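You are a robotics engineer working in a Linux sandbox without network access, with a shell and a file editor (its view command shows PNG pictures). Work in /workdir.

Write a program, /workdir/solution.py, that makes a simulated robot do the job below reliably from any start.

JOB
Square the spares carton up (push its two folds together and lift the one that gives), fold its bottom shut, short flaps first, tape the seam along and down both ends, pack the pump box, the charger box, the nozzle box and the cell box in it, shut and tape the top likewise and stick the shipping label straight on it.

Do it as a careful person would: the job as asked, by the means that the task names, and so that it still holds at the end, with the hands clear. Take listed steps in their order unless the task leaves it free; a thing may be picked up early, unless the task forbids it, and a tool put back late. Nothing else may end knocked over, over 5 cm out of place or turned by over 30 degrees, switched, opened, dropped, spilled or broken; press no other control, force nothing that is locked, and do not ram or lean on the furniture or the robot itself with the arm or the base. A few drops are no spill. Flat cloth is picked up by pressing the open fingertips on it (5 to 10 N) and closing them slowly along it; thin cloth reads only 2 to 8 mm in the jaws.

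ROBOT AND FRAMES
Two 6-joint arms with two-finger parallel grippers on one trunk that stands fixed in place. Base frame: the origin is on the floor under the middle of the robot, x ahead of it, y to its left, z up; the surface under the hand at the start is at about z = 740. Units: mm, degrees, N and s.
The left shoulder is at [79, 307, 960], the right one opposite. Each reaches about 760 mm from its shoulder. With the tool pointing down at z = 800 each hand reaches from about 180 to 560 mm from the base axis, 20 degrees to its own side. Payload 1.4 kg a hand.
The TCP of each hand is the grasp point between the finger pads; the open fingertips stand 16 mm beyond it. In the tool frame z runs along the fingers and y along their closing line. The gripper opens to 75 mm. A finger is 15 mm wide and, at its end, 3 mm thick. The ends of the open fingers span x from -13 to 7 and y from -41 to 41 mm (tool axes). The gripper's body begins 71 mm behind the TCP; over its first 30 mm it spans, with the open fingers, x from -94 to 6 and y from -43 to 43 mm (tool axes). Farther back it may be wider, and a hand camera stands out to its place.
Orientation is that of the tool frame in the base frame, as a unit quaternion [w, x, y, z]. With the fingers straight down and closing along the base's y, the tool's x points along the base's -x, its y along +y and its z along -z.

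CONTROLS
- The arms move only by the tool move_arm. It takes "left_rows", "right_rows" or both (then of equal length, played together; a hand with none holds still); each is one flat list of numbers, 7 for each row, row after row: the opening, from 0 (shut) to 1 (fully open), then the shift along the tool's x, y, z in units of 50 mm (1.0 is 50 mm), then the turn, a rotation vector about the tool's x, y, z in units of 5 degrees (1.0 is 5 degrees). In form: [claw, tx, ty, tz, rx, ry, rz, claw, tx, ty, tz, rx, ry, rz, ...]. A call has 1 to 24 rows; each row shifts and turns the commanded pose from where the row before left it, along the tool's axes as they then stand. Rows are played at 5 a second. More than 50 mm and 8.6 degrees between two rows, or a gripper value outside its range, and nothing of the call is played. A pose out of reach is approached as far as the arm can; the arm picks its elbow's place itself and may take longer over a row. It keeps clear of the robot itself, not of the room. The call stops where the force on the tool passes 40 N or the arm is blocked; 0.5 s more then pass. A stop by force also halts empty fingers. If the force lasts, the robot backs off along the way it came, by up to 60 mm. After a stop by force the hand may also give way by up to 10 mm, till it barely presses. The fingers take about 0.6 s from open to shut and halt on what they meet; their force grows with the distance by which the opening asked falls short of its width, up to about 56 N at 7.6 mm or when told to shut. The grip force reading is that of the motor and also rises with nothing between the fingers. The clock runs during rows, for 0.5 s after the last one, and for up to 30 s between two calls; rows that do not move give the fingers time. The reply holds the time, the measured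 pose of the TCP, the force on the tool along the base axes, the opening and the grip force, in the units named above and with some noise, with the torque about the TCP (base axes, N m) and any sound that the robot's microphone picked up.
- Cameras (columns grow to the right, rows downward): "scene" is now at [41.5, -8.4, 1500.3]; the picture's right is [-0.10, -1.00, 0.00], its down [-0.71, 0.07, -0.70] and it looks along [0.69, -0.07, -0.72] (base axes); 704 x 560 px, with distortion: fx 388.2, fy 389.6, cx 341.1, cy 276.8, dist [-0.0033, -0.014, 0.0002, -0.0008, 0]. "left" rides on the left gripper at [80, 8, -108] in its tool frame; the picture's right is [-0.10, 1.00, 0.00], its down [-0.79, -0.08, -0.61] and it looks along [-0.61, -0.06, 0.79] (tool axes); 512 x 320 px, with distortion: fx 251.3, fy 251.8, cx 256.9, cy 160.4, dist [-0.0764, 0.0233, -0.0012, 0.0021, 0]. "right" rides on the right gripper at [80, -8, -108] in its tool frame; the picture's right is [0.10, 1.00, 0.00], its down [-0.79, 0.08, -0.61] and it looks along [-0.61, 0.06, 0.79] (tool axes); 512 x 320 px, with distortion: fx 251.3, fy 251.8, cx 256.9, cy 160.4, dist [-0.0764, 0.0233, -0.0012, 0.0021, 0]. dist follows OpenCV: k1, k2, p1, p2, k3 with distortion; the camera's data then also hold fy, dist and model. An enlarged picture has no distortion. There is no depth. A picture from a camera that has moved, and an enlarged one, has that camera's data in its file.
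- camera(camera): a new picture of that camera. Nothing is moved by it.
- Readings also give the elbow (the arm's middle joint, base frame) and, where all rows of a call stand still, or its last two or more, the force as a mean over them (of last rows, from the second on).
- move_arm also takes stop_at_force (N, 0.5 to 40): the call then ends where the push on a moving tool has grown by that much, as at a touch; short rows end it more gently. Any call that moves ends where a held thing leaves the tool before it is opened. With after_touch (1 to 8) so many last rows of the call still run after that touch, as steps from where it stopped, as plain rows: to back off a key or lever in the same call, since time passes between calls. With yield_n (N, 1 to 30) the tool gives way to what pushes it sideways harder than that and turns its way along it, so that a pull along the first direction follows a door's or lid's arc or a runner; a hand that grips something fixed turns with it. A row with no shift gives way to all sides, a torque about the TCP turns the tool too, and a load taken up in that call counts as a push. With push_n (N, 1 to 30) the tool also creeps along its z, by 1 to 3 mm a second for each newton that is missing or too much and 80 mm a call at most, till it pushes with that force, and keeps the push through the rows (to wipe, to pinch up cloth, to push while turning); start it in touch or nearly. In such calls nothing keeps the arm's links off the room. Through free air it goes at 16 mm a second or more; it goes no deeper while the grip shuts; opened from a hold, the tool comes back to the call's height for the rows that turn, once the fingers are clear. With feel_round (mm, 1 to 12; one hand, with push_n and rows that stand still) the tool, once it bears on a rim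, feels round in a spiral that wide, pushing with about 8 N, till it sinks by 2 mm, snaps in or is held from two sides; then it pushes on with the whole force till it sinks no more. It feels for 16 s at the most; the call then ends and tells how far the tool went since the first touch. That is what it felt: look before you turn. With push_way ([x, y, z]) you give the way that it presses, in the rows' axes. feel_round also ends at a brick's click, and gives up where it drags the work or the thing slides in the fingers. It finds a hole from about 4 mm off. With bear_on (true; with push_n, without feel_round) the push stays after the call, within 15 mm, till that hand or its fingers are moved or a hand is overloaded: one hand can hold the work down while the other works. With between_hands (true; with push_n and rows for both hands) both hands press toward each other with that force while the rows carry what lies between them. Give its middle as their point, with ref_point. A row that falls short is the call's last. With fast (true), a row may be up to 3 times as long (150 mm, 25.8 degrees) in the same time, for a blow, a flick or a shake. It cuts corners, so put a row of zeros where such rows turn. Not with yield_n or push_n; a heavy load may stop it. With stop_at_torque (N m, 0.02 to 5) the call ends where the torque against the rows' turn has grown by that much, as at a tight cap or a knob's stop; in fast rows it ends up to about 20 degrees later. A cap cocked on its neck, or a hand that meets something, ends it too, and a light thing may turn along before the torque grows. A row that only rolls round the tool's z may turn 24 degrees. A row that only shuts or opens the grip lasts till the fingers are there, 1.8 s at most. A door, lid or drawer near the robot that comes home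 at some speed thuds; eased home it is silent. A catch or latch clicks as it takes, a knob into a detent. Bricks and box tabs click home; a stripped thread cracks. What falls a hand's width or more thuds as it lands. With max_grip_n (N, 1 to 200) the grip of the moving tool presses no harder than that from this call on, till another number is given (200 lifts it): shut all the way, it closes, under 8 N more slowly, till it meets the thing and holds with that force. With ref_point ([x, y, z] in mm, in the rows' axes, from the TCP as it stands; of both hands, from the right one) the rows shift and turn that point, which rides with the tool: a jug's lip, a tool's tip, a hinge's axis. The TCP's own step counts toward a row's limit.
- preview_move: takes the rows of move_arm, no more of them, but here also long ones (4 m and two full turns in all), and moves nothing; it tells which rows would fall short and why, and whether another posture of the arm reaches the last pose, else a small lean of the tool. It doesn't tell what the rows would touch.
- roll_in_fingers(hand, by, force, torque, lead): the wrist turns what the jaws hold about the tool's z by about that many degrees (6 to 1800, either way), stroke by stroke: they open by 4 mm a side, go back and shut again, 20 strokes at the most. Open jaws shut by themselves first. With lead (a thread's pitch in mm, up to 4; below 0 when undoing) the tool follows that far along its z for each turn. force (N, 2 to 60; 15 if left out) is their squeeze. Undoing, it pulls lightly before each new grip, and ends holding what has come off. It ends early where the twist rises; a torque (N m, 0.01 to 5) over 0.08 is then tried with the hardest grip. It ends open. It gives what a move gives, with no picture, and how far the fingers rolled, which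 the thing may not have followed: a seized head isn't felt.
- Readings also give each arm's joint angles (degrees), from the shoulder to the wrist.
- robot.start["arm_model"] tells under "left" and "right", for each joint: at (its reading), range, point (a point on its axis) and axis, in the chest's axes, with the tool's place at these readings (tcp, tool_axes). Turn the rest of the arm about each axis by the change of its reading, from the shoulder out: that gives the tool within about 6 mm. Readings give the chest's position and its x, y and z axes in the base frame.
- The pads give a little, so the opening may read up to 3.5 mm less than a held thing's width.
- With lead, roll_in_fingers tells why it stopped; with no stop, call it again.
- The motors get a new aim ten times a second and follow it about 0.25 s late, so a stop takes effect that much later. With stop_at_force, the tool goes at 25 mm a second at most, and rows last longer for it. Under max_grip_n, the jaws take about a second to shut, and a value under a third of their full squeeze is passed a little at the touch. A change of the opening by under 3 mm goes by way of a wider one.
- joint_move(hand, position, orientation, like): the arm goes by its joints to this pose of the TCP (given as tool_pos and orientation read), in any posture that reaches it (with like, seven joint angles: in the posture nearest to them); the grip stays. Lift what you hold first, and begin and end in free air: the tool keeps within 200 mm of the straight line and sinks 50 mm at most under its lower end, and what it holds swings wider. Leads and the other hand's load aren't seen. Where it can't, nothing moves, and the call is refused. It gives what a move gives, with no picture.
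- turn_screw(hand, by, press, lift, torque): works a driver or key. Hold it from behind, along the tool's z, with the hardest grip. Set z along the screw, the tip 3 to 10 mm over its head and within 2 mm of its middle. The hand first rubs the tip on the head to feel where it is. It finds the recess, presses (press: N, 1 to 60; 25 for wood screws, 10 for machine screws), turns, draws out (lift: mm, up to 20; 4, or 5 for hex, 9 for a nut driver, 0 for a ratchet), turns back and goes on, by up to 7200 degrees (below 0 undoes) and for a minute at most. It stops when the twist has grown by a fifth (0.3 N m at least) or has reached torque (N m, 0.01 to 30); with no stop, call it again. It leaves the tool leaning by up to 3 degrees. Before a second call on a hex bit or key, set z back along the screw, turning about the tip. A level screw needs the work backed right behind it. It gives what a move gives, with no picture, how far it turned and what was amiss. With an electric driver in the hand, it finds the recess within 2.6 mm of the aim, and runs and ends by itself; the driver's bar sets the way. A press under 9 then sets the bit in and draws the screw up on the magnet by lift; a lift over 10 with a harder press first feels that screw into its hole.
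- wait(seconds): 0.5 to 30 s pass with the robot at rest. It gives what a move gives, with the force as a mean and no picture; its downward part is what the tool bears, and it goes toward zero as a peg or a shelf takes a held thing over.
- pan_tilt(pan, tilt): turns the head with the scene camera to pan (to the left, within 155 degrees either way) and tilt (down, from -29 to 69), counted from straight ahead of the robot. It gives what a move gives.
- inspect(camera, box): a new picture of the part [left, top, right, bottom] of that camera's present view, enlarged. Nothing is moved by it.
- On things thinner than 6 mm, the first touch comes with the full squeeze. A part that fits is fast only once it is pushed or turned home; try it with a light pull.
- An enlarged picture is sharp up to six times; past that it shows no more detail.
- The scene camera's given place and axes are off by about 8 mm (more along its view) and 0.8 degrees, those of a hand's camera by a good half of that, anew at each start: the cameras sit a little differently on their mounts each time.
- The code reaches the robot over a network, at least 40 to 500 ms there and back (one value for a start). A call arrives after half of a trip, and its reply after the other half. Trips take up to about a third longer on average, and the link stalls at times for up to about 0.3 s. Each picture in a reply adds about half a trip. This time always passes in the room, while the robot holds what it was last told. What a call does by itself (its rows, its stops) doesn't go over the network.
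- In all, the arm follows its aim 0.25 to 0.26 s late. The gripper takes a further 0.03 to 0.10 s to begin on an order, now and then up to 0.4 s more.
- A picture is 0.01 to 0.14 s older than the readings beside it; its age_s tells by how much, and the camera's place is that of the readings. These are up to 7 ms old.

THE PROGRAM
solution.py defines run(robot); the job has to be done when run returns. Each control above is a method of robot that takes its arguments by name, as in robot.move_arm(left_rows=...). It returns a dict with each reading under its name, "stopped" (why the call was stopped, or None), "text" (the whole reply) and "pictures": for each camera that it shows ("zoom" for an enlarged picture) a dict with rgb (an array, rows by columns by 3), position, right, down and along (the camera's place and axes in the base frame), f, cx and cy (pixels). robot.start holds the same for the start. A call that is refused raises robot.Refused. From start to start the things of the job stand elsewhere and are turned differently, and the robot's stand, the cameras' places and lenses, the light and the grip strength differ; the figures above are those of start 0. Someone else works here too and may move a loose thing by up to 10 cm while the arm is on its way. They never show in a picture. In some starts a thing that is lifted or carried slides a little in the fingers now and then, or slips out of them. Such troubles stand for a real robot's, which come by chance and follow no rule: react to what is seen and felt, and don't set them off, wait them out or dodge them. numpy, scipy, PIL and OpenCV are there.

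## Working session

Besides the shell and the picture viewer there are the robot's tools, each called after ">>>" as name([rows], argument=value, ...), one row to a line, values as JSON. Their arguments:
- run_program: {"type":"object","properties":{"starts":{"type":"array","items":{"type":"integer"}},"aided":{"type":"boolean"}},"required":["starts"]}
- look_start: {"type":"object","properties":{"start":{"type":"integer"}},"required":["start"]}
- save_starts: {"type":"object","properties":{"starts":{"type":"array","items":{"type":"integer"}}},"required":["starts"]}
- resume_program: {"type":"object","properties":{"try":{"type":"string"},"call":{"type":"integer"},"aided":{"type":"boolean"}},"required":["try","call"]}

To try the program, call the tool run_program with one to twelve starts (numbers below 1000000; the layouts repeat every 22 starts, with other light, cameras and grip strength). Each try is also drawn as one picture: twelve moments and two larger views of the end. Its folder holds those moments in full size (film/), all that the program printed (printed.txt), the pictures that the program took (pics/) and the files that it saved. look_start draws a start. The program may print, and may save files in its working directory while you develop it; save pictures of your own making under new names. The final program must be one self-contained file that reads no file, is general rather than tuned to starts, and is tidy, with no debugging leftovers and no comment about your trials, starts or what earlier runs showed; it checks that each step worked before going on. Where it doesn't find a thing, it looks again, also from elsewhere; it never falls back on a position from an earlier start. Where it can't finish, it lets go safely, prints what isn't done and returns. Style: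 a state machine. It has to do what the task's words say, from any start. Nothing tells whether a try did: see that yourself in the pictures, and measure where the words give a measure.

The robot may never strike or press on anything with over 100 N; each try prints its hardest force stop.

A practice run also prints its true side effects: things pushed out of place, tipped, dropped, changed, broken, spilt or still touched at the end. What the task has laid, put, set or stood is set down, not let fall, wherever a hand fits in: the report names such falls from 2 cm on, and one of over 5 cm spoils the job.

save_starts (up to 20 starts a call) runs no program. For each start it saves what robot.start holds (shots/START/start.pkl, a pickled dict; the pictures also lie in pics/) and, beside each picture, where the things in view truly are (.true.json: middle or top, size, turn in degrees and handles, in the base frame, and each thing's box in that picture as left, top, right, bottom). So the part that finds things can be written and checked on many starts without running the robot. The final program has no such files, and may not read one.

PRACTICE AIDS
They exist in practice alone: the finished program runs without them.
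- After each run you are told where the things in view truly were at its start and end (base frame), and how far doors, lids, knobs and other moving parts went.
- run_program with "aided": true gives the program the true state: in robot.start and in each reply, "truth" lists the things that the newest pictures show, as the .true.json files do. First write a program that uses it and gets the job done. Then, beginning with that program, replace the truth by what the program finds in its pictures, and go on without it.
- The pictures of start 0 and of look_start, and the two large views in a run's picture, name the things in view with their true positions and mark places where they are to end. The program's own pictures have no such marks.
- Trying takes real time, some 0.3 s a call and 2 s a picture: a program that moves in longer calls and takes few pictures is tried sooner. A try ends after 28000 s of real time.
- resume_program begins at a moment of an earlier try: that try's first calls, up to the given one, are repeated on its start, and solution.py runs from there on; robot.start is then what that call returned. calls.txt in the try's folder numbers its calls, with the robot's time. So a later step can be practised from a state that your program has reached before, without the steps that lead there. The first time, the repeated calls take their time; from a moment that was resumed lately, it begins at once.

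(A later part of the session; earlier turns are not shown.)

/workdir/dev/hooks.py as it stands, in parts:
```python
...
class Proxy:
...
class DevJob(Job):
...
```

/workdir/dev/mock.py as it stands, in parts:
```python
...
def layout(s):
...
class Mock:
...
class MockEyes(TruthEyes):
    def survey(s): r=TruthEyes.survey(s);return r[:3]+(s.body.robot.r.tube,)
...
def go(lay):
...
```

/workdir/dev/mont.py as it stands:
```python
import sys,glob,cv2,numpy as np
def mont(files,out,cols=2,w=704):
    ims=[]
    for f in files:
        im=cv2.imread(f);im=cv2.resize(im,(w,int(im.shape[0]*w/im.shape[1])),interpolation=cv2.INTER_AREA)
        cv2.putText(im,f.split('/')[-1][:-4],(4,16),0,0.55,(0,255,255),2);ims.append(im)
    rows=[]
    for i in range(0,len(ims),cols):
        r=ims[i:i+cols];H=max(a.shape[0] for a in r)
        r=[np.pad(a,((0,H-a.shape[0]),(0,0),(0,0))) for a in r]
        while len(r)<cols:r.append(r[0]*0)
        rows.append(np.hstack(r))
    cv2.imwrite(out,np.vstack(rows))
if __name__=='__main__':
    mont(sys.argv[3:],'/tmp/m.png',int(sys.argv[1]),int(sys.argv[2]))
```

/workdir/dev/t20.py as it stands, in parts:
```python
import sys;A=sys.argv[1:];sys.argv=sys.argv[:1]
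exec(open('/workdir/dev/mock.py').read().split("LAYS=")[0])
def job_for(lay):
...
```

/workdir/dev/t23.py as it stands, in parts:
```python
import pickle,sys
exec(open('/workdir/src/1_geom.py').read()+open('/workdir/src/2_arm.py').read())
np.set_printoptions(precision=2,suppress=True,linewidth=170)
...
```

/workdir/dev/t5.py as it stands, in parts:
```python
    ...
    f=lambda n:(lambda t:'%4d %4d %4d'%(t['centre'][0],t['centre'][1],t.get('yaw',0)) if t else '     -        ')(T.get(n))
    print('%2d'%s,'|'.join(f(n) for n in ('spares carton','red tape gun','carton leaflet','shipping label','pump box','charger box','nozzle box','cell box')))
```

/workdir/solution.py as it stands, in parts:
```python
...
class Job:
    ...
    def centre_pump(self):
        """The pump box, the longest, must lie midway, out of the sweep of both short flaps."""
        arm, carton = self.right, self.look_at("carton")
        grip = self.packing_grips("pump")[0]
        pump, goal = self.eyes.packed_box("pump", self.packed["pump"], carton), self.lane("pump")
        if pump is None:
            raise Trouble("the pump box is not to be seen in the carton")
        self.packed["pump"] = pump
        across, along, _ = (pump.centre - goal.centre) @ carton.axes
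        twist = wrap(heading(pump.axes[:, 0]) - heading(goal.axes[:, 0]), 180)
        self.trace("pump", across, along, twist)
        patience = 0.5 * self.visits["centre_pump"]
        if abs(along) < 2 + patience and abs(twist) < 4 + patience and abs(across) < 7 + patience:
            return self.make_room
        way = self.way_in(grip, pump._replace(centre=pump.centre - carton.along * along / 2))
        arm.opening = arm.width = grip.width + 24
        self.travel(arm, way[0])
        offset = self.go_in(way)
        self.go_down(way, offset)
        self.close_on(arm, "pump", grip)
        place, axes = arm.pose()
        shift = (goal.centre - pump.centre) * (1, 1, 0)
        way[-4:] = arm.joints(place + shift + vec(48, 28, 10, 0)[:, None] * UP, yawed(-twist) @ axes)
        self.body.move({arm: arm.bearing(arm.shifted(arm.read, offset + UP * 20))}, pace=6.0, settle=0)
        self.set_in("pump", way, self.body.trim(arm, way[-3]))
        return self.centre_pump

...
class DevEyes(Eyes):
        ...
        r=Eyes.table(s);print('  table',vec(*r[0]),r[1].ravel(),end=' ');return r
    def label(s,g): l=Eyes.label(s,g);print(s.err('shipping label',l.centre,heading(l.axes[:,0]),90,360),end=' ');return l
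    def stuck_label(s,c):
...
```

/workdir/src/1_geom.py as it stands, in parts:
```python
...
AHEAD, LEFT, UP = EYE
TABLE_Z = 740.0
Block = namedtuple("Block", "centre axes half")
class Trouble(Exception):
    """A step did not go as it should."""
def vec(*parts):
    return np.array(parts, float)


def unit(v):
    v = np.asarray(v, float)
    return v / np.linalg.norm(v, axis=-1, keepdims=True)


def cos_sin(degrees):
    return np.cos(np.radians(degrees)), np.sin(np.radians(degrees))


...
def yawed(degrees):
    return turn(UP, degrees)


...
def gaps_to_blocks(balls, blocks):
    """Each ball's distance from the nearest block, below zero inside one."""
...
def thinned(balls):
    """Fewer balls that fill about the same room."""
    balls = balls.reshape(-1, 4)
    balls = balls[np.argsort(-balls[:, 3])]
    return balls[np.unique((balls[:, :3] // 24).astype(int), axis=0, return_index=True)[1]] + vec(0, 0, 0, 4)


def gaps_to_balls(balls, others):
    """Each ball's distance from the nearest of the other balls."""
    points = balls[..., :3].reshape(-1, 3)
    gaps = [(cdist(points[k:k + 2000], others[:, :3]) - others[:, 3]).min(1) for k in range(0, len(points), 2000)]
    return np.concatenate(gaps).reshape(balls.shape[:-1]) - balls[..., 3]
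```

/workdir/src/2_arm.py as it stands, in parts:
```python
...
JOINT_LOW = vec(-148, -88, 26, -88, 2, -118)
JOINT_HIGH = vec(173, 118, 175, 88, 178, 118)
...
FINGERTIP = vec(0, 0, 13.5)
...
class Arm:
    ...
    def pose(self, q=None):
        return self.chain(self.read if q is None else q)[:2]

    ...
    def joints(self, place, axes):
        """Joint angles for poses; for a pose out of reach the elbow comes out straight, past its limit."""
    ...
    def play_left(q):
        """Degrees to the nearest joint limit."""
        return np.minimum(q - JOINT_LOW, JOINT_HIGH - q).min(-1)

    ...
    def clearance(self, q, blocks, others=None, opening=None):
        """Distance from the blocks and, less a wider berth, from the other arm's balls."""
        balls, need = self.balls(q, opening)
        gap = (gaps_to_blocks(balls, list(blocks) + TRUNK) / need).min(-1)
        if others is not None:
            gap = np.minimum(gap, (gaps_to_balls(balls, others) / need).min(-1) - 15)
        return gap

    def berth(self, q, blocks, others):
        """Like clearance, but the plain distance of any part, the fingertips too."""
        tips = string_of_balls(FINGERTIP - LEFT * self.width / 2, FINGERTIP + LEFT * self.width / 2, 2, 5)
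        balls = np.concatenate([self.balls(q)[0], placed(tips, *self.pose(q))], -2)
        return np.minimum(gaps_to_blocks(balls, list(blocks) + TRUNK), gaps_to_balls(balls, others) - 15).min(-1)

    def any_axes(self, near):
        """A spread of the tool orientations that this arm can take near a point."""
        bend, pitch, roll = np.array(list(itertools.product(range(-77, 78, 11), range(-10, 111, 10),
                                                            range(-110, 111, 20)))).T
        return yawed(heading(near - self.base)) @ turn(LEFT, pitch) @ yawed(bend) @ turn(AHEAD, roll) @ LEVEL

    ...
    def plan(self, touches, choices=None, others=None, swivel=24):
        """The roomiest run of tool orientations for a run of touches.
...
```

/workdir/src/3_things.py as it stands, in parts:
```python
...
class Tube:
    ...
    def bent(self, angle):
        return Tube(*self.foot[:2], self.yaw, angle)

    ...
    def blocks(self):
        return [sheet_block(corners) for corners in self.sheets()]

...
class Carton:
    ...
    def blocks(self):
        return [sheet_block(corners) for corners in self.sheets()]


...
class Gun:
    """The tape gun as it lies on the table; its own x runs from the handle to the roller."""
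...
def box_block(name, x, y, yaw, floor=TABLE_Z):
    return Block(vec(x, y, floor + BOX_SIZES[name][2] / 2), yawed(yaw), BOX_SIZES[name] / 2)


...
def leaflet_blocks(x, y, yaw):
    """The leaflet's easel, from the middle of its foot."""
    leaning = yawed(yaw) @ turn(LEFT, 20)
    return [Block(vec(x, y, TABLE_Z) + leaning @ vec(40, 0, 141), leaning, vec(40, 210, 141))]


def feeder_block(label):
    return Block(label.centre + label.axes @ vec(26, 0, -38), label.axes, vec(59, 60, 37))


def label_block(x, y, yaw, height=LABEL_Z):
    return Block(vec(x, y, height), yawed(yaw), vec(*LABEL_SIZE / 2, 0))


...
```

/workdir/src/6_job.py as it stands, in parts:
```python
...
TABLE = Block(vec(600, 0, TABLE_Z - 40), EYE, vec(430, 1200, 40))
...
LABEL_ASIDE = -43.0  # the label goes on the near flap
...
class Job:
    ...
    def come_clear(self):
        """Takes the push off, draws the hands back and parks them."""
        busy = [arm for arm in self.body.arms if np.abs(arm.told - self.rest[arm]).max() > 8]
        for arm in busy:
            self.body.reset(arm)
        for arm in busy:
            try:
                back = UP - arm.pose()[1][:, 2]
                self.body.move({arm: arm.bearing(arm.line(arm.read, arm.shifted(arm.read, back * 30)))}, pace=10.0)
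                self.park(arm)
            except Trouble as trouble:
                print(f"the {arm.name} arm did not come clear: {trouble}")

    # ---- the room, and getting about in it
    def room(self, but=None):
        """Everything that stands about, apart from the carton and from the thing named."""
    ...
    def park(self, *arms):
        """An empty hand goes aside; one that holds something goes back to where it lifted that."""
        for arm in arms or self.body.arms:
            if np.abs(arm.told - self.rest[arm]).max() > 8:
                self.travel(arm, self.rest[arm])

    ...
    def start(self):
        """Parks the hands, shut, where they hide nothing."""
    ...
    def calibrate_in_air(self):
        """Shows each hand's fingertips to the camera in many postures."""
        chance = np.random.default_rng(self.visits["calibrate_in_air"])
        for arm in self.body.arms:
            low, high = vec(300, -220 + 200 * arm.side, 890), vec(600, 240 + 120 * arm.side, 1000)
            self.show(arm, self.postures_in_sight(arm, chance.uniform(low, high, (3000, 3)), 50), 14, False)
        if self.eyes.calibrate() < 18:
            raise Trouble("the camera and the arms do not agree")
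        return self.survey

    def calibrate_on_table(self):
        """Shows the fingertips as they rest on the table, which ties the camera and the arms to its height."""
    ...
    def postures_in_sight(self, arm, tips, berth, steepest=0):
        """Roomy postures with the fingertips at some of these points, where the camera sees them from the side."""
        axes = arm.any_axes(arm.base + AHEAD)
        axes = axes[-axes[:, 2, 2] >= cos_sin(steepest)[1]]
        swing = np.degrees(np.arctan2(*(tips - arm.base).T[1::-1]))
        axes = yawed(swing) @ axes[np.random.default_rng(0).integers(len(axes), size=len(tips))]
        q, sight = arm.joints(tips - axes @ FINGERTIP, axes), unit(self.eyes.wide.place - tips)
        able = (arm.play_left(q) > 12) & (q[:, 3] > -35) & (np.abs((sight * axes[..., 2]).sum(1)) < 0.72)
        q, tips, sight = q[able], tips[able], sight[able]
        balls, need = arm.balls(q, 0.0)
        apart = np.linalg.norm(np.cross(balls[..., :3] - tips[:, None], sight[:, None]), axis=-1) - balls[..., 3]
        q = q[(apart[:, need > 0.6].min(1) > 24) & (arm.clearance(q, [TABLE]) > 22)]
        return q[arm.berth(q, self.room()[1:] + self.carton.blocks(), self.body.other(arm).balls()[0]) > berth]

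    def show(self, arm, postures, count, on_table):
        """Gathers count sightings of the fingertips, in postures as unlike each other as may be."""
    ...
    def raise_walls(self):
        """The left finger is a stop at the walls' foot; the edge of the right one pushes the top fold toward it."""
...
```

```bash
cd /workdir; head -42 runs/072_start18/printed.txt | cut -c1-175 | sed 's/\[487.0, -103.0, 792.0\] y-5.*//'; ls runs/072_start18/pics | tail -3; python3 dev/mont.py 2 700 $(ls runs/072_start18/pics/*zoom.png | tail -3) runs/072_start18/film/11*
```

```text
resume 1557.7 1559.9 fold_long
== fold_long 1559
  see carton [ 405.1 -150. ] yaw 30.9 l 89 r 89 f -3 n 3 err [-8 -2  0 -3 -1 -3  2]
  plan fold l 0.16 (-95,21)-(-69,58) r 0.10 (63,32)-(68,39)
    1 0.0 0.0 l tip[85.7  2.3 56.9] F[-6.3 -1.9 -0.6] r tip[-73.8   1.1  64.3] F[10.4  1.  -5.7] [487.0, -103.0, 793.0] y-59 t90 btf=12.6 ftf=10.9 ltf=91.4 lw=91.5 rtf=89.8
    2 0.7 0.3 l tip[60.6  1.1 52.5] F[-7.6 -0.  -2.9] r tip[-58.7   0.7  58.5] F[ 9.7  0.5 -6.3] [487.0, -103.0, 793.0] y-59 t90 btf=28 ftf=34.6 ltf=91.4 lw=91.5 rtf=89.8
    3 -0.5 0.4 l tip[48.6  2.  41.4] F[-5.4  0.3 -4. ] r tip[-46.4   0.4  49.6] F[ 8.8  0.9 -7.8] [487.0, -103.0, 793.0] y-59 t90 btf=42 ftf=50.6 ltf=91.4 lw=91.5 rtf=89.8
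    4 -2.0 0.6 l tip[40.5  2.5 31.2] F[-3.8  0.9 -4.1] r tip[-34.8   0.2  38.4] F[ 5.3  0.2 -8.1] [487.0, -103.0, 793.0] y-59 t90 btf=56.8 ftf=62.2 ltf=91.4 lw=91.5 rtf=89.8
    5 -3.0 0.7 l tip[36.3  2.6 20.8] F[-2.6 -0.1 -4.7] r tip[-28.9  -0.3  24.8] F[ 4.2  0.4 -9.4] 
    6 -3.0 0.7 l tip[34.   2.6  7. ] F[-2.1 -0.8 -5.6] r tip[-29.2   0.    6.1] F[ 2.   0.6 -8.7] 
== fold_long 1616
  see carton [ 407.5 -148.6] yaw 30.4 l 89 r 89 f 49 n 54 err [-5 -1 -1 -3 -1 -2  1]
== fetch_gun 1616
red[521 -480 43] == tape 1631
  see carton [ 407.7 -148.8] yaw 30.4 l 89 r 89 f 49 n 53 err [-5 -1 -1 -3 -1 -1  1]
  plan tape l 0.02 (-61,68)-(-61,68)
  plan anchor l 1.15 (-105,21)-(-105,21)
  see carton [ 406.2 -149.3] yaw 30.8 l 89 r 89 f 90 n 90 err [-6 -2  0 -3 -1  1  0]
  gun true-model [ 5.7 -1.4  3.3] {'yaw': 123.0, 'tilt': 89, 'handles': [[560.0, -395.0, 997.0]]} model 120.66209515852579 90.21054177906373
    roll [  -0.8 -158.7  -50. ] t -25 F [ 1.5  0.3 -0.9] d [ 6.  -1.8  3.8]  
    roll [  -3.  -130.2  -48.1] t -26 F [ 2.1  6.  -1.9] d [ 5.9 -4.3  5.7] rip 
    roll [  -3.4 -129.   -30.7] t -26 F [ 0.7  5.4 -0.4] d [ 5.  -5.2  5. ] rip 
    roll [  -3.3 -129.5   -8.7] t -26 F [ 0.9  5.4 -0.4] d [ 5.6 -5.1  5.2] rip 
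    roll [ -9.6 -99.3  14. ] t -31 F [ 0.7  0.8 -1.1] d [ 5.9 -2.5  3.7]  
    roll [  -2.6 -115.2   21.6] t -22 F [ 1.   0.4 -1.4] d [ 5.  -1.7  3.9]  
    roll [   2.7 -114.6   21.2] t -10 F [ 0.5  0.  -1.4] d [3.3 0.5 3.4]  
    roll [  -5.9 -106.3    6.4] t -1 F [ 1.3  0.  -8.8] d [3.4 2.  5.4] rip 
    roll [ -5.2 -74.7   6.7] t -1 F [ 1.1  0.9 -8.6] d [3.8 0.5 6. ] rip 
    roll [ -5.6 -45.8   6.5] t -1 F [ 1.1  0.9 -8.8] d [3.  0.8 6.1] rip 
    roll [ -5.  -12.1   7.1] t -0 F [ 1.1  0.9 -9. ] d [3.3 0.3 5.3] rip 
    roll [-5.4 24.3  7.6] t 4 F [ 1.7  0.6 -9.7] d [3.  0.1 5. ] rip 
    roll [-5.5 60.5  7.1] t 14 F [ 1.7  0.1 -9.4] d [ 1.6 -0.7  5. ] rip 
    roll [-2.4 96.8  6.2] t 29 F [ 1.2 -0.1 -7.7] d [1.7 0.3 5.1] rip, rip 
    roll [  0.4 122.6   6. ] t 42 F [ 0.2  0.4 -6.4] d [2.4 1.9 4. ] rip 
    roll [  1.8 155.1  -4.6] t 45 F [ 1.4 -0.9 -1.4] d [2.8 3.2 2.6]  
    roll [ -3.4 144.5  -7.1] t 52 F [ 0.6 -0.2 -0.6] d [2.4 3.8 2.4]  
    roll [ -2.1 143.7 -12. ] t 53 F [ 0.7 -0.4 -0.7] d [2.6 3.4 2.1]  
    roll [ -6.7 131.4 -12. ] t 54 F [ 2.2 -5.8 -1.5] d [2.9 7.3 3. ] rip 
    roll [ -6.8 132.1 -29. ] t 54 F [ 2.4 -6.2 -2.4] d [3.3 6.6 3.3] rip 
    roll [ -6.8 132.2 -46.7] t 54 F [ 2.5 -6.2 -2.3] d [3.2 6.5 3.1] rip 
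    roll [ -3.2 132.8 -47.4] t 46 F [ 0.9 -4.6 -2.1] d [2.2 6.1 3.2]  
    roll [  1.2 136.2 -45.9] t 35 F [ 0.6 -3.3 -2.4] d [2.4 5.3 3. ] snap 
990_zoom.png
996_zoom.json
996_zoom.png
```

View /tmp/m.png

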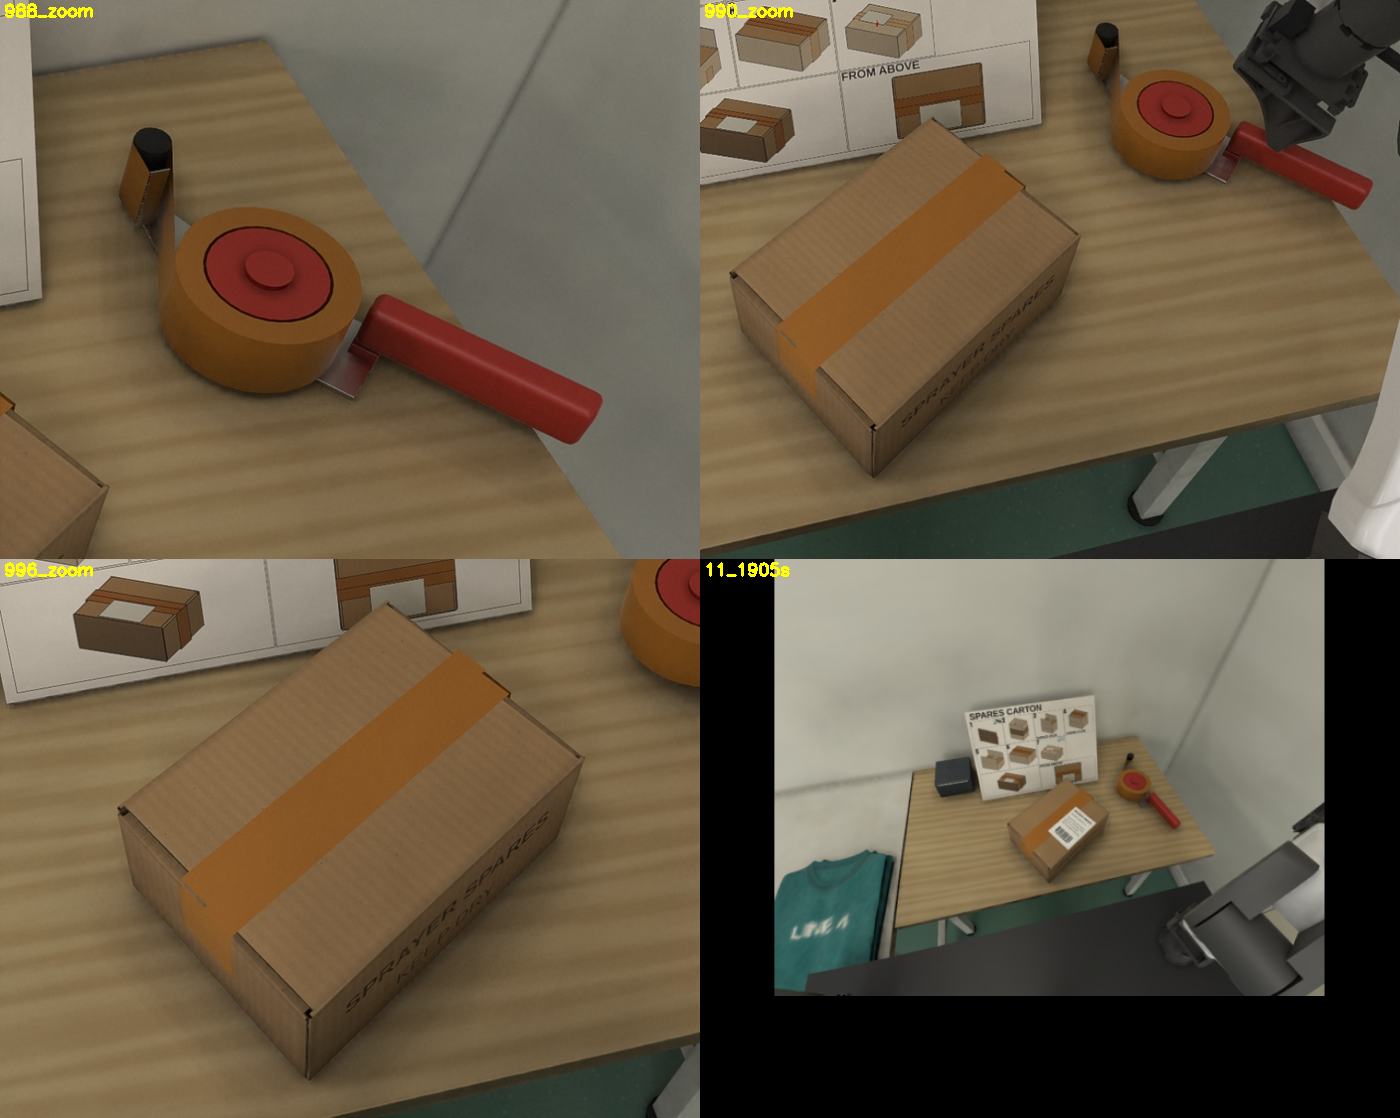

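```bash
cd /workdir; cp -r src dev/src_bak3; cat dev/mock.py; cat dev/off0.py | head; nproc; free -g | head -2
```

```text
"""kinematic mock: python3 mock.py layouts... ; uses ../solution.py (dev build)"""
import sys,json,pickle,os,time,io,contextlib
os.chdir('/tmp');exec(compile(open('/workdir/solution.py').read(),'solution.py','exec'))
def layout(s):
    d={}
    for cam in ('left','right','scene'):
        T=json.load(open(f'/workdir/shots/{s}/pics/000_{cam}.true.json'));T=T['things'] if isinstance(T,dict) else T
        d.update({t['name']:t for t in T})
    f=f'/workdir/runs/039_start{s+22}/log.pkl'
    if os.path.exists(f): d.update(pickle.load(open(f,'rb'))['truth'])
    tb=true_carton(type('P',(),dict(truth={k:dict(v,at=0) for k,v in d.items()}))(),Tube(0,0,0,0))
    sh=d.get('folded teal t-shirt',dict(centre=[257,446]))['centre'];sx=round((sh[0]-7)/50)*50+7;sy=round((sh[1]+4)/50)*50-4
    d.setdefault('carton leaflet',dict(name='carton leaflet',centre=[sx+382,sy-631,873],yaw=-90))
    d.setdefault('red tape gun',dict(name='red tape gun',centre=[tb.foot[0]+69+(60 if s==8 else 0),tb.foot[1]-406,769],yaw=10))
    return d,tb
class Mock:
    class Refused(Exception): pass
    def __init__(s,lay):
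        s.A={n:Arm(n) for n in('left','right')};st=pickle.load(open(f'/workdir/shots/{lay}/start.pkl','rb'))
        s.q={n:np.delete(np.array(st[n+'_joint angles']),2) for n in s.A};s.w={n:75. for n in s.A};s.t=0;s.held={n:False for n in s.A};s.truth,s.tube=layout(lay);s.start=s.reply();s.start['truth']=list(s.truth.values())
    def reply(s):
        r=dict(t=round(s.t,1),stopped=None,text='')
        for n in s.A: r[n+'_joint angles']=np.insert(s.q[n],2,0).tolist();r[n+'_grip_width']=s.w[n]
        return r
    def move_arm(s,**k):
        for n,A in s.A.items():
            if n+'_rows' in k:
                p,R=A.pose(s.q[n]);rows=np.reshape(k[n+'_rows'],(-1,7));assert len(rows)<=24
                for r in rows:
                    assert np.linalg.norm(r[1:4])<=1 and np.linalg.norm(r[4:])*5<=8.6 and 0<=r[0]<=1,r
                    p=p+R@r[1:4]*50;R=R@rotation_of(r[4:]*5)
                s.q[n]=A.joints(p,R);s.w[n]=r[0]*75 if r[0] else (s.w[n]-26 if 'max_grip_n' in k else s.w[n] if s.held[n] else 0);s.held[n]=not r[0] and(s.held[n] or 'max_grip_n' in k)
                if 'max_grip_n' in k and not r[0]: pass
        s.t+=len(rows)*.2+.7;return s.reply()
    def wait(s,seconds): s.t+=seconds;return s.reply()
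    def __getattr__(s,k): return lambda **kw:s.reply()
class MockEyes(TruthEyes):
    def survey(s): r=TruthEyes.survey(s);return r[:3]+(s.body.robot.r.tube,)
    def carton(s,g): return g
    tube=carton
    def roller(s): o,G=TAPING_GRIP.thing_pose(*s.body.right.pose());return o+G@ROLLER
    def box(s,n,g=None): return g or TruthEyes.box(s,n)
    def stuck_label(s,c): return Block(c.top+c.across*LABEL_ASIDE,yawed(c.yaw-90),vec(57,38,0))
    def packed_box(s,n,g,c): return g
    def gun(s,g=None): return g or TruthEyes.gun(s)
if os.path.exists('/workdir/dev/mock_extra.py'): exec(open('/workdir/dev/mock_extra.py').read())
TruthEyes_=TruthEyes
def go(lay):
    P=Proxy(Mock(lay));job=DevJob(P);job.eyes=MockEyes(job.body);state=job.survey;out=[];t0=time.time();job.trace=lambda *a:None;job.mock=True
    job.note=(lambda w,p:out.append('%s:%s'%(w,'/'.join('%.1f'%min(x.cost,99) for x in p.values())))) if len(LAYS)>1 else job.note
    try:
        for _ in range(150):
            if not state or state.__name__==UNTIL: break
            job.visits[state.__name__]+=1;state=state()
    except Trouble as e: out.append('TROUBLE %s %s'%(state.__name__,e))
    print(lay,job.spot,'%ds %dcalls %.0fcpu'%(P.t,P.n,time.time()-t0),' '.join(out),flush=True)
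LAYS=[int(a) for a in sys.argv[1:]] or list(range(22))
if __name__=='__main__':
    if len(LAYS)==1: go(LAYS[0])
    else:
        import multiprocessing as mp
        with mp.Pool(2) as p: p.map(go,LAYS,1)
import glob,pickle,json,sys,os
exec(''.join(open(f).read() for f in sorted(glob.glob('/workdir/src/[0-9]*.py'))))
np.set_printoptions(precision=1,suppress=True,linewidth=190)
2
               total        used        free      shared  buff/cache   available
Mem:               3           0           3           0           0           3
```

```bash
cd /workdir; export OMP_NUM_THREADS=1 OPENBLAS_NUM_THREADS=1; grep -h "table \[" runs/065_start*/printed.txt | cut -c1-110 | awk 'NR%3==0'; python3 - <<'E'
src=open('/workdir/dev/mock.py').read()
exec(open('/workdir/solution.py').read());import json,os
exec(src[src.index('def layout'):src.index('class Mock')])
for s in range(22):
    d,tb=layout(s);f=lambda n:'%d,%d,%d'%(*d[n]['centre'][:2],d[n]['yaw']) if n in d else '?'
    print(s,'tube %d,%d,%d'%(*tb.foot[:2],tb.yaw),*[n[:3]+' '+f(n) for n in('carton leaflet','red tape gun','shipping label','pump box','charger box','nozzle box','cell box')])
E
```

```text
== survey 260   table [ 638.  -330.6    0.3] [ 290.  -785.9  635.2  125.5] shi(-8 2 0)   see tube [ 471.  -248
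== survey 277   table [ 588.2 -140.1   -0.3] [ 243.1 -593.6  585.7  322.4] shi(-4 -6 -0)   see tube [422.7 -52
== survey 265   table [ 671.5 -178.6   -1. ] [ 337.3 -642.1  669.   270.5] shi(-3 -8 -0)   see tube [ 514.9 -1
0 tube 475,-250,0 car 739,-335,-90 red 544,-656,10 shi 715,-40,-90 pum 453,39,179 cha 632,42,-110 noz 601,-76,-162 cel 438,-69,41
1 tube 366,-72,12 car 682,-189,-92 red 529,-532,12 shi 683,115,-83 pum 389,134,94 cha 487,114,-169 noz 482,202,139 cel 303,222,156
2 tube 475,-200,0 car 739,-285,-90 red 544,-606,10 shi 715,10,-90 pum 365,12,-88 cha 526,-37,-163 noz 481,88,75 cel 428,-34,-80
3 tube 475,-200,0 car 739,-285,-90 red 544,-606,10 shi 715,10,-90 pum 365,12,-88 cha 609,28,12 noz 499,85,136 cel 581,108,103
4 tube 346,-161,11 car 635,-226,-91 red 454,-535,-4 shi 610,112,-112 pum 272,39,-68 cha 419,122,-94 noz 417,27,23 cel 304,132,8
5 tube 476,-155,12 car 782,-191,-92 red 682,-558,12 shi 789,113,-88 pum 446,77,-155 cha 613,42,-143 noz 620,143,-100 cel 541,159,-22
6 tube 518,-122,-4 car 774,-174,-90 red 566,-486,-1 shi 745,181,-97 pum 439,80,39 cha 633,194,-26 noz 587,93,65 cel 483,203,35
7 tube 485,-156,0 car 741,-226,-90 red 584,-570,13 shi 703,136,-119 pum 362,126,-85 cha 546,121,160 noz 429,11,168 cel 443,107,118
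8 tube 404,-274,4 car 744,-315,-90 red 533,-680,10 shi 731,32,-89 pum 347,-13,74 cha 539,-60,-71 noz 573,29,173 cel 432,-56,47
9 tube 499,-205,-5 car 797,-288,-89 red 666,-637,10 shi 773,66,-94 pum 515,-22,-8 cha 648,-14,31 noz 414,59,-49 cel 587,92,-128
10 tube 482,-132,1 car 743,-167,-90 red 498,-489,3 shi 708,193,-88 pum 433,227,-172 cha 617,149,107 noz 447,84,-84 cel 374,46,-9
11 tube 446,-67,-3 car 739,-135,-90 red 515,-473,10 shi 677,198,-91 pum 380,151,-86 cha 372,266,177 noz 568,101,37 cel 487,194,-74
12 tube 497,-66,-3 car 739,-135,-90 red 566,-472,10 shi 714,208,-80 pum 363,169,-81 cha 581,155,156 noz 454,225,50 cel 429,115,-75
13 tube 475,-150,0 car 739,-235,-90 red 544,-556,10 shi 715,60,-90 pum 458,46,-168 cha 600,108,-92 noz 491,140,-174 cel 398,154,172
14 tube 475,-146,0 car 739,-235,-90 red 544,-552,10 shi 715,60,-90 pum 415,69,-79 cha 602,46,127 noz 491,30,74 cel 488,152,69
15 tube 475,-200,0 car 739,-285,-90 red 544,-606,10 shi 715,10,-90 pum 365,12,-88 cha 568,108,78 noz 623,2,-68 cel 437,34,118
16 tube 475,-200,0 car 739,-285,-90 red 544,-606,10 shi 715,10,-90 pum 369,65,38 cha 505,108,38 noz 580,-51,1 cel 604,51,-140
17 tube 328,-101,0 car 629,-168,-92 red 397,-507,10 shi 609,188,-85 pum 280,138,-121 cha 456,62,167 noz 468,203,171 cel 380,177,54
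18 tube 425,-50,0 car 689,-135,-90 red 494,-456,10 shi 665,160,-90 pum 311,191,59 cha 534,256,55 noz 419,256,120 cel 472,149,-112
19 tube 425,-200,0 car 689,-285,-90 red 494,-606,10 shi 665,10,-90 pum 318,107,148 cha 556,-24,-179 noz 468,-1,-90 cel 390,12,-95
20 tube 476,-236,2 car 739,-285,-90 red 545,-642,10 shi 654,93,-99 pum 367,-11,-69 cha 395,98,-12 noz 549,91,108 cel 529,-37,-131
21 tube 525,-100,0 car 789,-185,-90 red 594,-506,10 shi 765,110,-90 pum 388,175,-94 cha 671,106,-120 noz 568,151,22 cel 504,62,119
```

```bash
cd /workdir; export OMP_NUM_THREADS=1 OPENBLAS_NUM_THREADS=1; python3 - <<'E'
s=open('dev/mock.py').read()
a=s.index('class MockEyes');b=s.index('def go(')
s=s[:a]+'''class MockEyes:
    def __init__(s,body):
        s.body=body;s.T=body.robot.r.truth;s.sightings=[];s.wide=type('W',(),dict(place=vec(41,-8,1500)))
    def xy(s,n,d=0): return (*s.T[n]['centre'][:2],s.T[n]['yaw']+d)
    def table(s):
        x,y,yaw=s.xy('carton leaflet',90);x-=100;return (x,y,yaw),np.array([[x-345,y-460],[x,y+455]])
    def label(s,g): return label_block(*s.xy('shipping label',90))
    def carton(s,g,loose=()): return g
    def tube(s,g): return g or s.body.robot.r.tube
    def missing(s,things): return []
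    def box(s,n,g,but=()): return g or box_block(n,*s.xy(n+' box'))
    def stuck_label(s,c): return Block(c.top+c.across*LABEL_ASIDE,yawed(c.yaw-90),vec(57,38,0))
    def packed_box(s,n,g,c): return g
    def gun(s,g): return g or Gun(*s.xy('red tape gun'))
    def sight(s,arm,on=False): s.sightings.append((on,));return True
    def calibrate(s): return 30
if os.path.exists('/workdir/dev/mock_extra.py'): exec(open('/workdir/dev/mock_extra.py').read())
'''+s[b:]
s=s.replace("state=job.survey;out=[]","state=job.start;job.sink=lambda *a:True;out=[]")
s=s.replace("job.visits[state.__name__]+=1;state=state()","job.visits[state.__name__]+=1\n            if job.visits[state.__name__]>14: raise Trouble('loop')\n            state=state()")
s=s.replace("out.append('%s:%s'%(w,'/'.join('%.1f'%min(x.cost,99) for x in p.values()))))","max(x.cost for x in p.values())>1.6 and out.append('%s:%s'%(w,'/'.join('%.1f'%min(x.cost,99) for x in p.values()))))")
open('dev/mock.py','w').write(s)
E
ls dev/mock_extra.py; python3 dev/build.py; time python3 dev/mock.py 18 0 2>&1 | tail
```

```text
0 None 109s 36calls 1cpu TROUBLE calibrate_on_table the left fingertips are not to be seen
18 [ 394. -150.] 1678s 635calls 57cpu raise:0.0/3.7ls: cannot access 'dev/mock_extra.py': No such file or directory

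real	0m57.800s
user	0m53.672s
sys	0m3.353s
```

```bash
cd /workdir; export OMP_NUM_THREADS=1 OPENBLAS_NUM_THREADS=1; cat > dev/t48.py <<'E'
import sys;A=sys.argv[1:];sys.argv=sys.argv[:1];__name__='x'
exec(open('/workdir/dev/mock.py').read())
def setup(lay):
    P=Proxy(Mock(lay));job=DevJob(P);job.eyes=MockEyes(job.body);job.trace=lambda *a:None;job.mock=True;job.sink=lambda *a:True
    job.start();job.survey();return job
E
cat > dev/t49.py <<'E'
exec(open('/workdir/dev/t48.py').read())
for lay in range(22):
    s=setup(lay);o=[]
    chance, (near, far) = np.random.default_rng(1), s.table
    spots = np.column_stack([chance.uniform(near + 25, far - 25, (12000, 2)), np.full((12000, 2), (TABLE_Z, 0))])
    spots = spots[gaps_to_blocks(spots, s.room()[1:] + s.carton.blocks()) > 25, :3]
    for b,st in((18,55),(12,55),(18,45),(12,45)):
        o.append('/'.join(str(len(s.postures_in_sight(arm,spots,b,st))) for arm in s.body.arms))
    print(lay,*o)
E
python3 dev/t49.py | paste - - -
```

```text
0 0/30 0/47 0/24 0/33	1 0/96 1/116 1/75 3/84	2 0/38 1/52 1/33 4/39
3 1/41 2/59 1/26 1/32	4 1/105 4/122 1/73 3/79	5 6/64 12/67 8/44 8/47
6 4/37 6/44 1/28 4/32	7 1/76 2/90 0/48 1/56	8 5/14 5/19 1/14 1/19Traceback (most recent call last):
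  File "/workdir/dev/t49.py", line 8, in <module>
    o.append('/'.join(str(len(s.postures_in_sight(arm,spots,b,st))) for arm in s.body.arms))
             ~~~~~~~~^^^^^^^^^^^^^^^^^^^^^^^^^^^^^^^^^^^^^^^^^^^^^^^^^^^^^^^^^^^^^^^^^^^^^^
  File "/workdir/dev/t49.py", line 8, in <genexpr>
    o.append('/'.join(str(len(s.postures_in_sight(arm,spots,b,st))) for arm in s.body.arms))
                              ~~~~~~~~~~~~~~~~~~~^^^^^^^^^^^^^^^^
  File "solution.py", line 1401, in postures_in_sight
    return q[arm.berth(q, self.room()[1:] + self.carton.blocks(), self.body.other(arm).balls()[0]) > berth]
             ~~~~~~~~~^^^^^^^^^^^^^^^^^^^^^^^^^^^^^^^^^^^^^^^^^^^^^^^^^^^^^^^^^^^^^^^^^^^^^^^^^^^^
  File "solution.py", line 272, in berth
    return np.minimum(gaps_to_blocks(balls, list(blocks) + TRUNK), gaps_to_balls(balls, others) - 15).min(-1)
                                                                   ~~~~~~~~~~~~~^^^^^^^^^^^^^^^
  File "solution.py", line 116, in gaps_to_balls
    return np.concatenate(gaps).reshape(balls.shape[:-1]) - balls[..., 3]
           ~~~~~~~~~~~~~~^^^^^^
ValueError: need at least one array to concatenate
```

```bash
cd /workdir; export OMP_NUM_THREADS=1 OPENBLAS_NUM_THREADS=1; cat > dev/t49.py <<'E'
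exec(open('/workdir/dev/t48.py').read())
for lay in (0,1,9,18):
    s=setup(lay);arm=s.left
    chance, (near, far) = np.random.default_rng(1), s.table
    spots = np.column_stack([chance.uniform(near + 25, far - 25, (60000, 2)), np.full((60000, 2), (TABLE_Z, 0))])
    tips = spots[gaps_to_blocks(spots, s.room()[1:] + s.carton.blocks()) > 25, :3]
    axes = arm.any_axes(arm.base + AHEAD);axes = axes[-axes[:, 2, 2] >= cos_sin(50)[1]]
    swing = np.degrees(np.arctan2(*(tips - arm.base).T[1::-1]))
    axes = yawed(swing) @ axes[np.random.default_rng(0).integers(len(axes), size=len(tips))]
    q, sight = arm.joints(tips - axes @ FINGERTIP, axes), unit(s.eyes.wide.place - tips)
    a=(arm.play_left(q) > 12);o=[len(tips),a.sum()];a&=q[:,3]>-35;o+=[a.sum()]
    for th in (.72,.8):
        b=a&(np.abs((sight * axes[..., 2]).sum(1))<th);o+=['|',b.sum()];Q,T,S=q[b],tips[b],sight[b]
        balls, need = arm.balls(Q, 0.0)
        apart = np.linalg.norm(np.cross(balls[..., :3] - T[:, None], S[:, None]), axis=-1) - balls[..., 3]
        c=apart[:, need > 0.6].min(1) > 24;o+=[c.sum()];c&=arm.clearance(Q,[TABLE])>22;o+=[c.sum()]
        c&=arm.berth(Q, s.room()[1:] + s.carton.blocks(), s.right.balls()[0])>15;o+=[c.sum(),T[c].min(0)[:2].round() if c.any() else '',T[c].max(0)[:2].round() if c.any() else '']
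    print(lay,*o)
E
python3 dev/t49.py
```

```text
0 14568 3544 3521 | 462 306 7 1 [325.  87.] [325.  87.] | 941 343 11 1 [325.  87.] [325.  87.]
1 16525 3169 3132 | 550 389 29 2 [263. 124.] [557. 167.] | 954 450 38 2 [263. 124.] [557. 167.]
9 16806 2242 2240 | 278 198 14 3 [416. 119.] [470. 126.] | 598 239 28 8 [416.  30.] [506. 126.]
18 12668 3946 3909 | 842 632 67 13 [337. 106.] [411. 177.] | 1378 701 87 14 [337. 106.] [411. 177.]
```

```bash
cd /workdir; export OMP_NUM_THREADS=1 OPENBLAS_NUM_THREADS=1; python3 - <<'E'
p='src/6_job.py';s=open(p).read()
s=s.replace('''        spots = np.column_stack([chance.uniform(near + 25, far - 25, (12000, 2)), np.full((12000, 2), (TABLE_Z, 0))])
        spots = spots[gaps_to_blocks(spots, self.room()[1:] + self.carton.blocks()) > 25, :3]
        for arm in self.body.arms:
            self.show(arm, self.postures_in_sight(arm, spots, 18, 55), 4, True)
''','''        spots = np.column_stack([chance.uniform(near + 20, far - 20, (90000, 2)), np.full((90000, 2), (TABLE_Z, 0))])
        spots = spots[gaps_to_blocks(spots, self.room()[1:] + self.carton.blocks()) > 25, :3]
        for arm in self.body.arms:
            self.show(arm, self.postures_in_sight(arm, spots, 16, 55), 4, True)
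''')
s=s.replace("(arm.clearance(q, [TABLE]) > 22)]","(arm.clearance(q, [TABLE]) > 14)]")
s=s.replace('''        q, tips, sight = q[able], tips[able], sight[able]
''','''        q, tips, sight = q[able][:2500], tips[able][:2500], sight[able][:2500]
''')
s=s.replace('''        self.park(arm)
        if seen < count / 2:
            raise Trouble(f"the {arm.name} fingertips are not to be seen")
''','''        self.park(arm)
''')
s=s.replace('''        self.eyes.calibrate()
        return self.survey
''','''        self.eyes.calibrate()
        return self.survey
''')
open(p,'w').write(s)
p='src/1_geom.py';s=open(p).read()
s=s.replace('''    gaps = [(cdist(points[k:k + 2000], others[:, :3]) - others[:, 3]).min(1) for k in range(0, len(points), 2000)]
''','''    gaps = [(cdist(part, others[:, :3]) - others[:, 3]).min(1) for part in np.array_split(points, 1 + len(points) // 2000)]
''')
open(p,'w').write(s)
E
python3 dev/build.py; cat > dev/t49.py <<'E'
exec(open('/workdir/dev/t48.py').read())
for lay in range(22):
    s=setup(lay);o=[];t=time.time()
    s.show=lambda arm,P,*a:o.append('%d(%.0f)'%(len(P),np.ptp(arm.pose(P)[0],axis=0).max() if len(P) else 0));s.calibrate_on_table()
    print(lay,*o,'%.1fs'%(time.time()-t))
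E
python3 dev/t49.py | paste - - - -
```

```text
0 9(105) 462(777) 0.2s	1 18(289) 667(710) 0.2s	2 15(101) 544(212) 0.2s	3 25(182) 536(843) 0.2s
4 16(191) 852(266) 0.2s	5 125(257) 801(649) 0.2s	6 60(201) 445(588) 0.2s	7 10(237) 785(654) 0.2s
8 49(230) 271(827) 0.2s	9 14(88) 573(707) 0.2s	10 71(249) 366(259) 0.2s	11 66(215) 332(666) 0.2s
12 50(330) 531(612) 0.4s	13 11(221) 501(742) 0.2s	14 21(240) 529(705) 0.3s	15 29(188) 500(717) 0.3s
16 32(125) 543(749) 0.2s	17 41(269) 396(696) 0.3s	18 84(226) 567(272) 0.2s	19 66(247) 499(730) 0.3s
20 15(118) 482(754) 0.2s	21 101(197) 512(704) 0.2s		
```

```bash
cd /workdir; export OMP_NUM_THREADS=1 OPENBLAS_NUM_THREADS=1; timeout 570 python3 dev/mock.py > /tmp/mock.txt 2>&1; sort -n /tmp/mock.txt | cut -c1-220
```

```text
0 [ 420. -280.] 1008s 371calls 18cpu raise:0.0/3.4 carry:0.0/2.4 carry:0.1/2.0 carry:0.5/1.9 ferry:99.0 TROUBLE pack no way to bring the charger box nearer
1 [ 387. -150.] 1692s 640calls 51cpu raise:0.1/3.1 square:2.6/0.1 carry:1.6/0.2
2 None 162s 57calls 2cpu pop:13.1/0.4 TROUBLE pop_open no room for the hands at the folds
3 [ 420. -200.] 1718s 649calls 31cpu raise:0.0/2.6 ferry:1.9
4 [ 340. -160.] 1705s 652calls 65cpu pop:1.2/4.5 raise:0.0/5.1 square:1.7/0.1 ferry:1.6 stick:34.6/0.0
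5 None 212s 72calls 2cpu raise:0.1/6.5 TROUBLE raise_walls no room for the hands
6 [ 439. -150.] 1084s 407calls 22cpu raise:0.0/3.9 ferry:99.0 TROUBLE pack no way to bring the nozzle box nearer
7 [ 420. -170.] 1086s 411calls 19cpu raise:0.1/2.2 ferry:6.0 TROUBLE pack no way to bring the nozzle box nearer
8 [ 420. -270.] 727s 265calls 15cpu raise:0.0/3.9 carry:0.1/3.4 TROUBLE put_gun_down no way for the left arm
9 None 209s 72calls 3cpu pop:2.2/0.2 raise:0.1/10.0 TROUBLE raise_walls no room for the hands
10 None 203s 70calls 2cpu pop:0.5/4.7 raise:99.0/2.4 TROUBLE raise_walls no room for the hands
11 [ 420. -150.] 1680s 635calls 38cpu raise:0.0/3.1
12 [ 420. -150.] 1692s 639calls 38cpu raise:0.1/4.6
13 None 208s 72calls 3cpu raise:0.0/6.3 TROUBLE raise_walls no room for the hands
14 None 162s 56calls 1cpu pop:16.3/0.3 TROUBLE pop_open no room for the hands at the folds
15 [ 420. -200.] 986s 370calls 17cpu raise:0.0/3.0 ferry:99.0 TROUBLE pack no way to bring the charger box nearer
16 [ 420. -180.] 1067s 403calls 19cpu ferry:99.0 TROUBLE pack no way to bring the nozzle box nearer
17 [ 334. -150.] 1682s 642calls 64cpu raise:2.9/0.2 stick:81.5/0.0
18 [ 394. -150.] 1687s 635calls 54cpu raise:0.0/3.7
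19 [ 394. -200.] 1698s 645calls 52cpu raise:0.0/3.3
20 [ 420. -220.] 1151s 431calls 22cpu raise:0.1/2.9 ferry:99.0 TROUBLE pack no way to bring the cell box nearer
21 None 212s 72calls 2cpu raise:0.0/13.0 TROUBLE raise_walls no room for the hands
```

```bash
cd /workdir; export OMP_NUM_THREADS=1 OPENBLAS_NUM_THREADS=1; cat >> dev/t48.py <<'E'
def why(s,arm,plan,extra=True):
    o=[]
    for k,(f,p) in enumerate(zip(plan.free,plan.pressing)):
        pl=np.minimum(np.minimum(f-JOINT_LOW,JOINT_HIGH-f),np.minimum(p-JOINT_LOW,JOINT_HIGH-p))
        B={'table':[TABLE],'leaf':leaflet_blocks(*s.leaflet),'feed':[feeder_block(s.label)],'trunk':[]}|{n:(t.blocks() if n=='gun' else [t]) for n,t in s.lying.items()}
        g={n:float(arm.clearance(f,b,opening=0)) for n,b in B.items()};n=min(g,key=g.get)
        o.append('J%d:%.0f %s:%.0f'%(pl.argmin()+1,pl.min(),n[:4],g[n]))
    return ' | '.join(o)
E
cat > dev/t49.py <<'E'
exec(open('/workdir/dev/t48.py').read())
class Stop(Exception): pass
for lay in (21,9,13,5,4,12,18):
    s=setup(lay);s.carton=s.carton.bent(22)
    def note(w,p): print(lay,'%.1f'%p[s.right].cost,why(s,s.right,p[s.right]),p[s.right].free[[0,-1]].round().astype(int).tolist());raise Stop
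    s.note=note
    try: s.raise_walls()
    except Stop: pass
E
python3 dev/t49.py; grep -h -A3 "== raise_walls" runs/064_start18/printed.txt | cut -c1-200
```

```text
21 0.0 J6:46 gun:49 | J6:44 gun:94 | J6:41 gun:134 | J6:37 gun:173 | J6:33 tabl:205 | J6:28 tabl:213 | J6:23 leaf:216 | J6:18 tabl:215 | J6:13 cell:198 [[-18, 47, 87, 32, 85, 72], [20, 41, 69, 63, 116, 105]]
9 0.1 J4:30 gun:98 | J4:29 tabl:140 | J4:28 tabl:171 | J4:25 tabl:197 | J4:23 tabl:213 | J4:19 tabl:218 | J4:15 tabl:223 | J4:13 tabl:220 | J4:12 pump:208 [[-31, 56, 67, 56, 90, 64], [7, 41, 68, 76, 112, 103]]
13 0.0 J4:34 gun:39 | J4:33 gun:85 | J4:31 gun:124 | J4:28 gun:164 | J4:24 leaf:189 | J4:20 leaf:193 | J4:16 leaf:194 | J4:14 leaf:194 | J4:12 leaf:190 [[-25, 52, 77, 52, 90, 65], [14, 39, 71, 76, 112, 105]]
5 0.1 J3:11 gun:69 | J4:18 gun:103 | J4:20 gun:143 | J4:21 leaf:168 | J4:22 leaf:181 | J4:20 leaf:196 | J4:18 leaf:205 | J4:17 leaf:213 | J4:17 tabl:211 [[-21, 72, 37, 71, 90, 57], [13, 39, 70, 71, 113, 92]]
4 0.0 J4:43 gun:19 | J4:42 gun:81 | J4:41 gun:120 | J4:39 leaf:157 | J4:37 leaf:173 | J4:34 leaf:186 | J4:30 tabl:184 | J6:27 tabl:177 | J6:20 tabl:166 [[-29, 41, 97, 43, 90, 50], [18, 12, 110, 61, 113, 98]]
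12 0.1 J6:40 gun:63 | J6:38 gun:103 | J6:36 tabl:144 | J6:33 tabl:170 | J6:30 tabl:190 | J6:25 tabl:201 | J6:20 tabl:206 | J6:14 tabl:204 | J6:9 tabl:194 [[-16, 32, 122, -3, 83, 78], [27, 27, 95, 40, 123, 109]]
18 0.0 J3:27 gun:50 | J3:26 gun:86 | J3:26 tabl:125 | J3:28 tabl:146 | J3:31 tabl:165 | J6:31 tabl:173 | J6:25 tabl:176 | J6:19 tabl:175 | J6:13 tabl:168 [[-19, 27, 148, -38, 76, 76], [36, 10, 126, 12, 130, 105]]
== raise_walls 253   plan raise l 0.87 (-62,36)-(-62,36) r 0.09 (2,59)-(-33,52)
== square 306   see tube [417.6 -68.7] yaw -0.6 ang 56.2 err [-1 -7 -1  2]
  plan square l 0.44 (-70,16)-(-81,14) r 0.07 (81,21)-(82,38)
== square 360   missing ['carton']
```

```bash
cd /workdir; export OMP_NUM_THREADS=1 OPENBLAS_NUM_THREADS=1; cat > dev/t49.py <<'E'
exec(open('/workdir/dev/t48.py').read())
class Stop(Exception): pass
for lay in (21,9,13,5,4,12,18):
    s=setup(lay);s.carton=s.carton.bent(20)
    def note(w,p):
        L=p[s.left];R=L.axes[0];print(lay,'%.1f'%L.cost,why(s,s.left,L).split('|')[0],L.free[0].round().astype(int).tolist(),R[:,2]*10,R[:,0]*10,'tube',[int(s.left.clearance(L.free[0],s.carton.bent(a).blocks(),opening=0)) for a in(20,60,90,100,112)],'other',int(s.left.clearance(L.free[0],[],thinned(s.right.balls(p[s.right].free[-1],0)[0]),0)));raise Stop
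    s.note=note
    try: s.raise_walls()
    except Stop: pass
E
python3 dev/t49.py; sed -i "s/for x in p.values()))))/for x in sorted(p.items(),key=lambda i:i[0].name) for x in x[1:]))))/" dev/mock.py
```

```text
21 13.0 J3:18 cell:-4  [18, 75, 44, 57, 66, 77] [-0.5 -4.  -9.1] [-5.3 -7.6  3.7] tube [60, 38, -18, -7, -7] other 48
9 10.0 J3:51 pump:-1  [32, 60, 77, 4, 74, 44] [ 3.6 -5.5 -7.5] [-9.3 -1.9 -3. ] tube [49, 32, 6, -9, -11] other 109
13 6.3 J3:54 pump:3  [26, 58, 80, 17, 62, 38] [ 1.3 -5.8 -8. ] [-9.9 -1.2 -0.7] tube [57, 39, 10, -6, -10] other 110
5 6.5 J3:37 pump:6  [25, 68, 63, 39, 53, 52] [-1.4 -6.  -7.9] [-8.9 -2.7  3.6] tube [33, 30, 7, -8, -11] other 121
4 5.1 J3:39 pump:4  [40, 40, 136, -43, 70, 42] [ 3.1 -7.1 -6.3] [-9.2 -0.4 -4. ] tube [31, 31, 14, -1, -9] other 31
12 4.6 J5:58 char:9  [15, 51, 100, -6, 60, 38] [ 3.4 -6.2 -7.1] [-9.4 -3.  -1.9] tube [54, 38, 12, 0, -11] other 115
18 3.7 J3:38 cell:15  [17, 42, 136, -45, 68, 60] [ 5.4 -5.6 -6.3] [-7.9 -5.9 -1.5] tube [53, 39, 13, 2, -11] other 110
```

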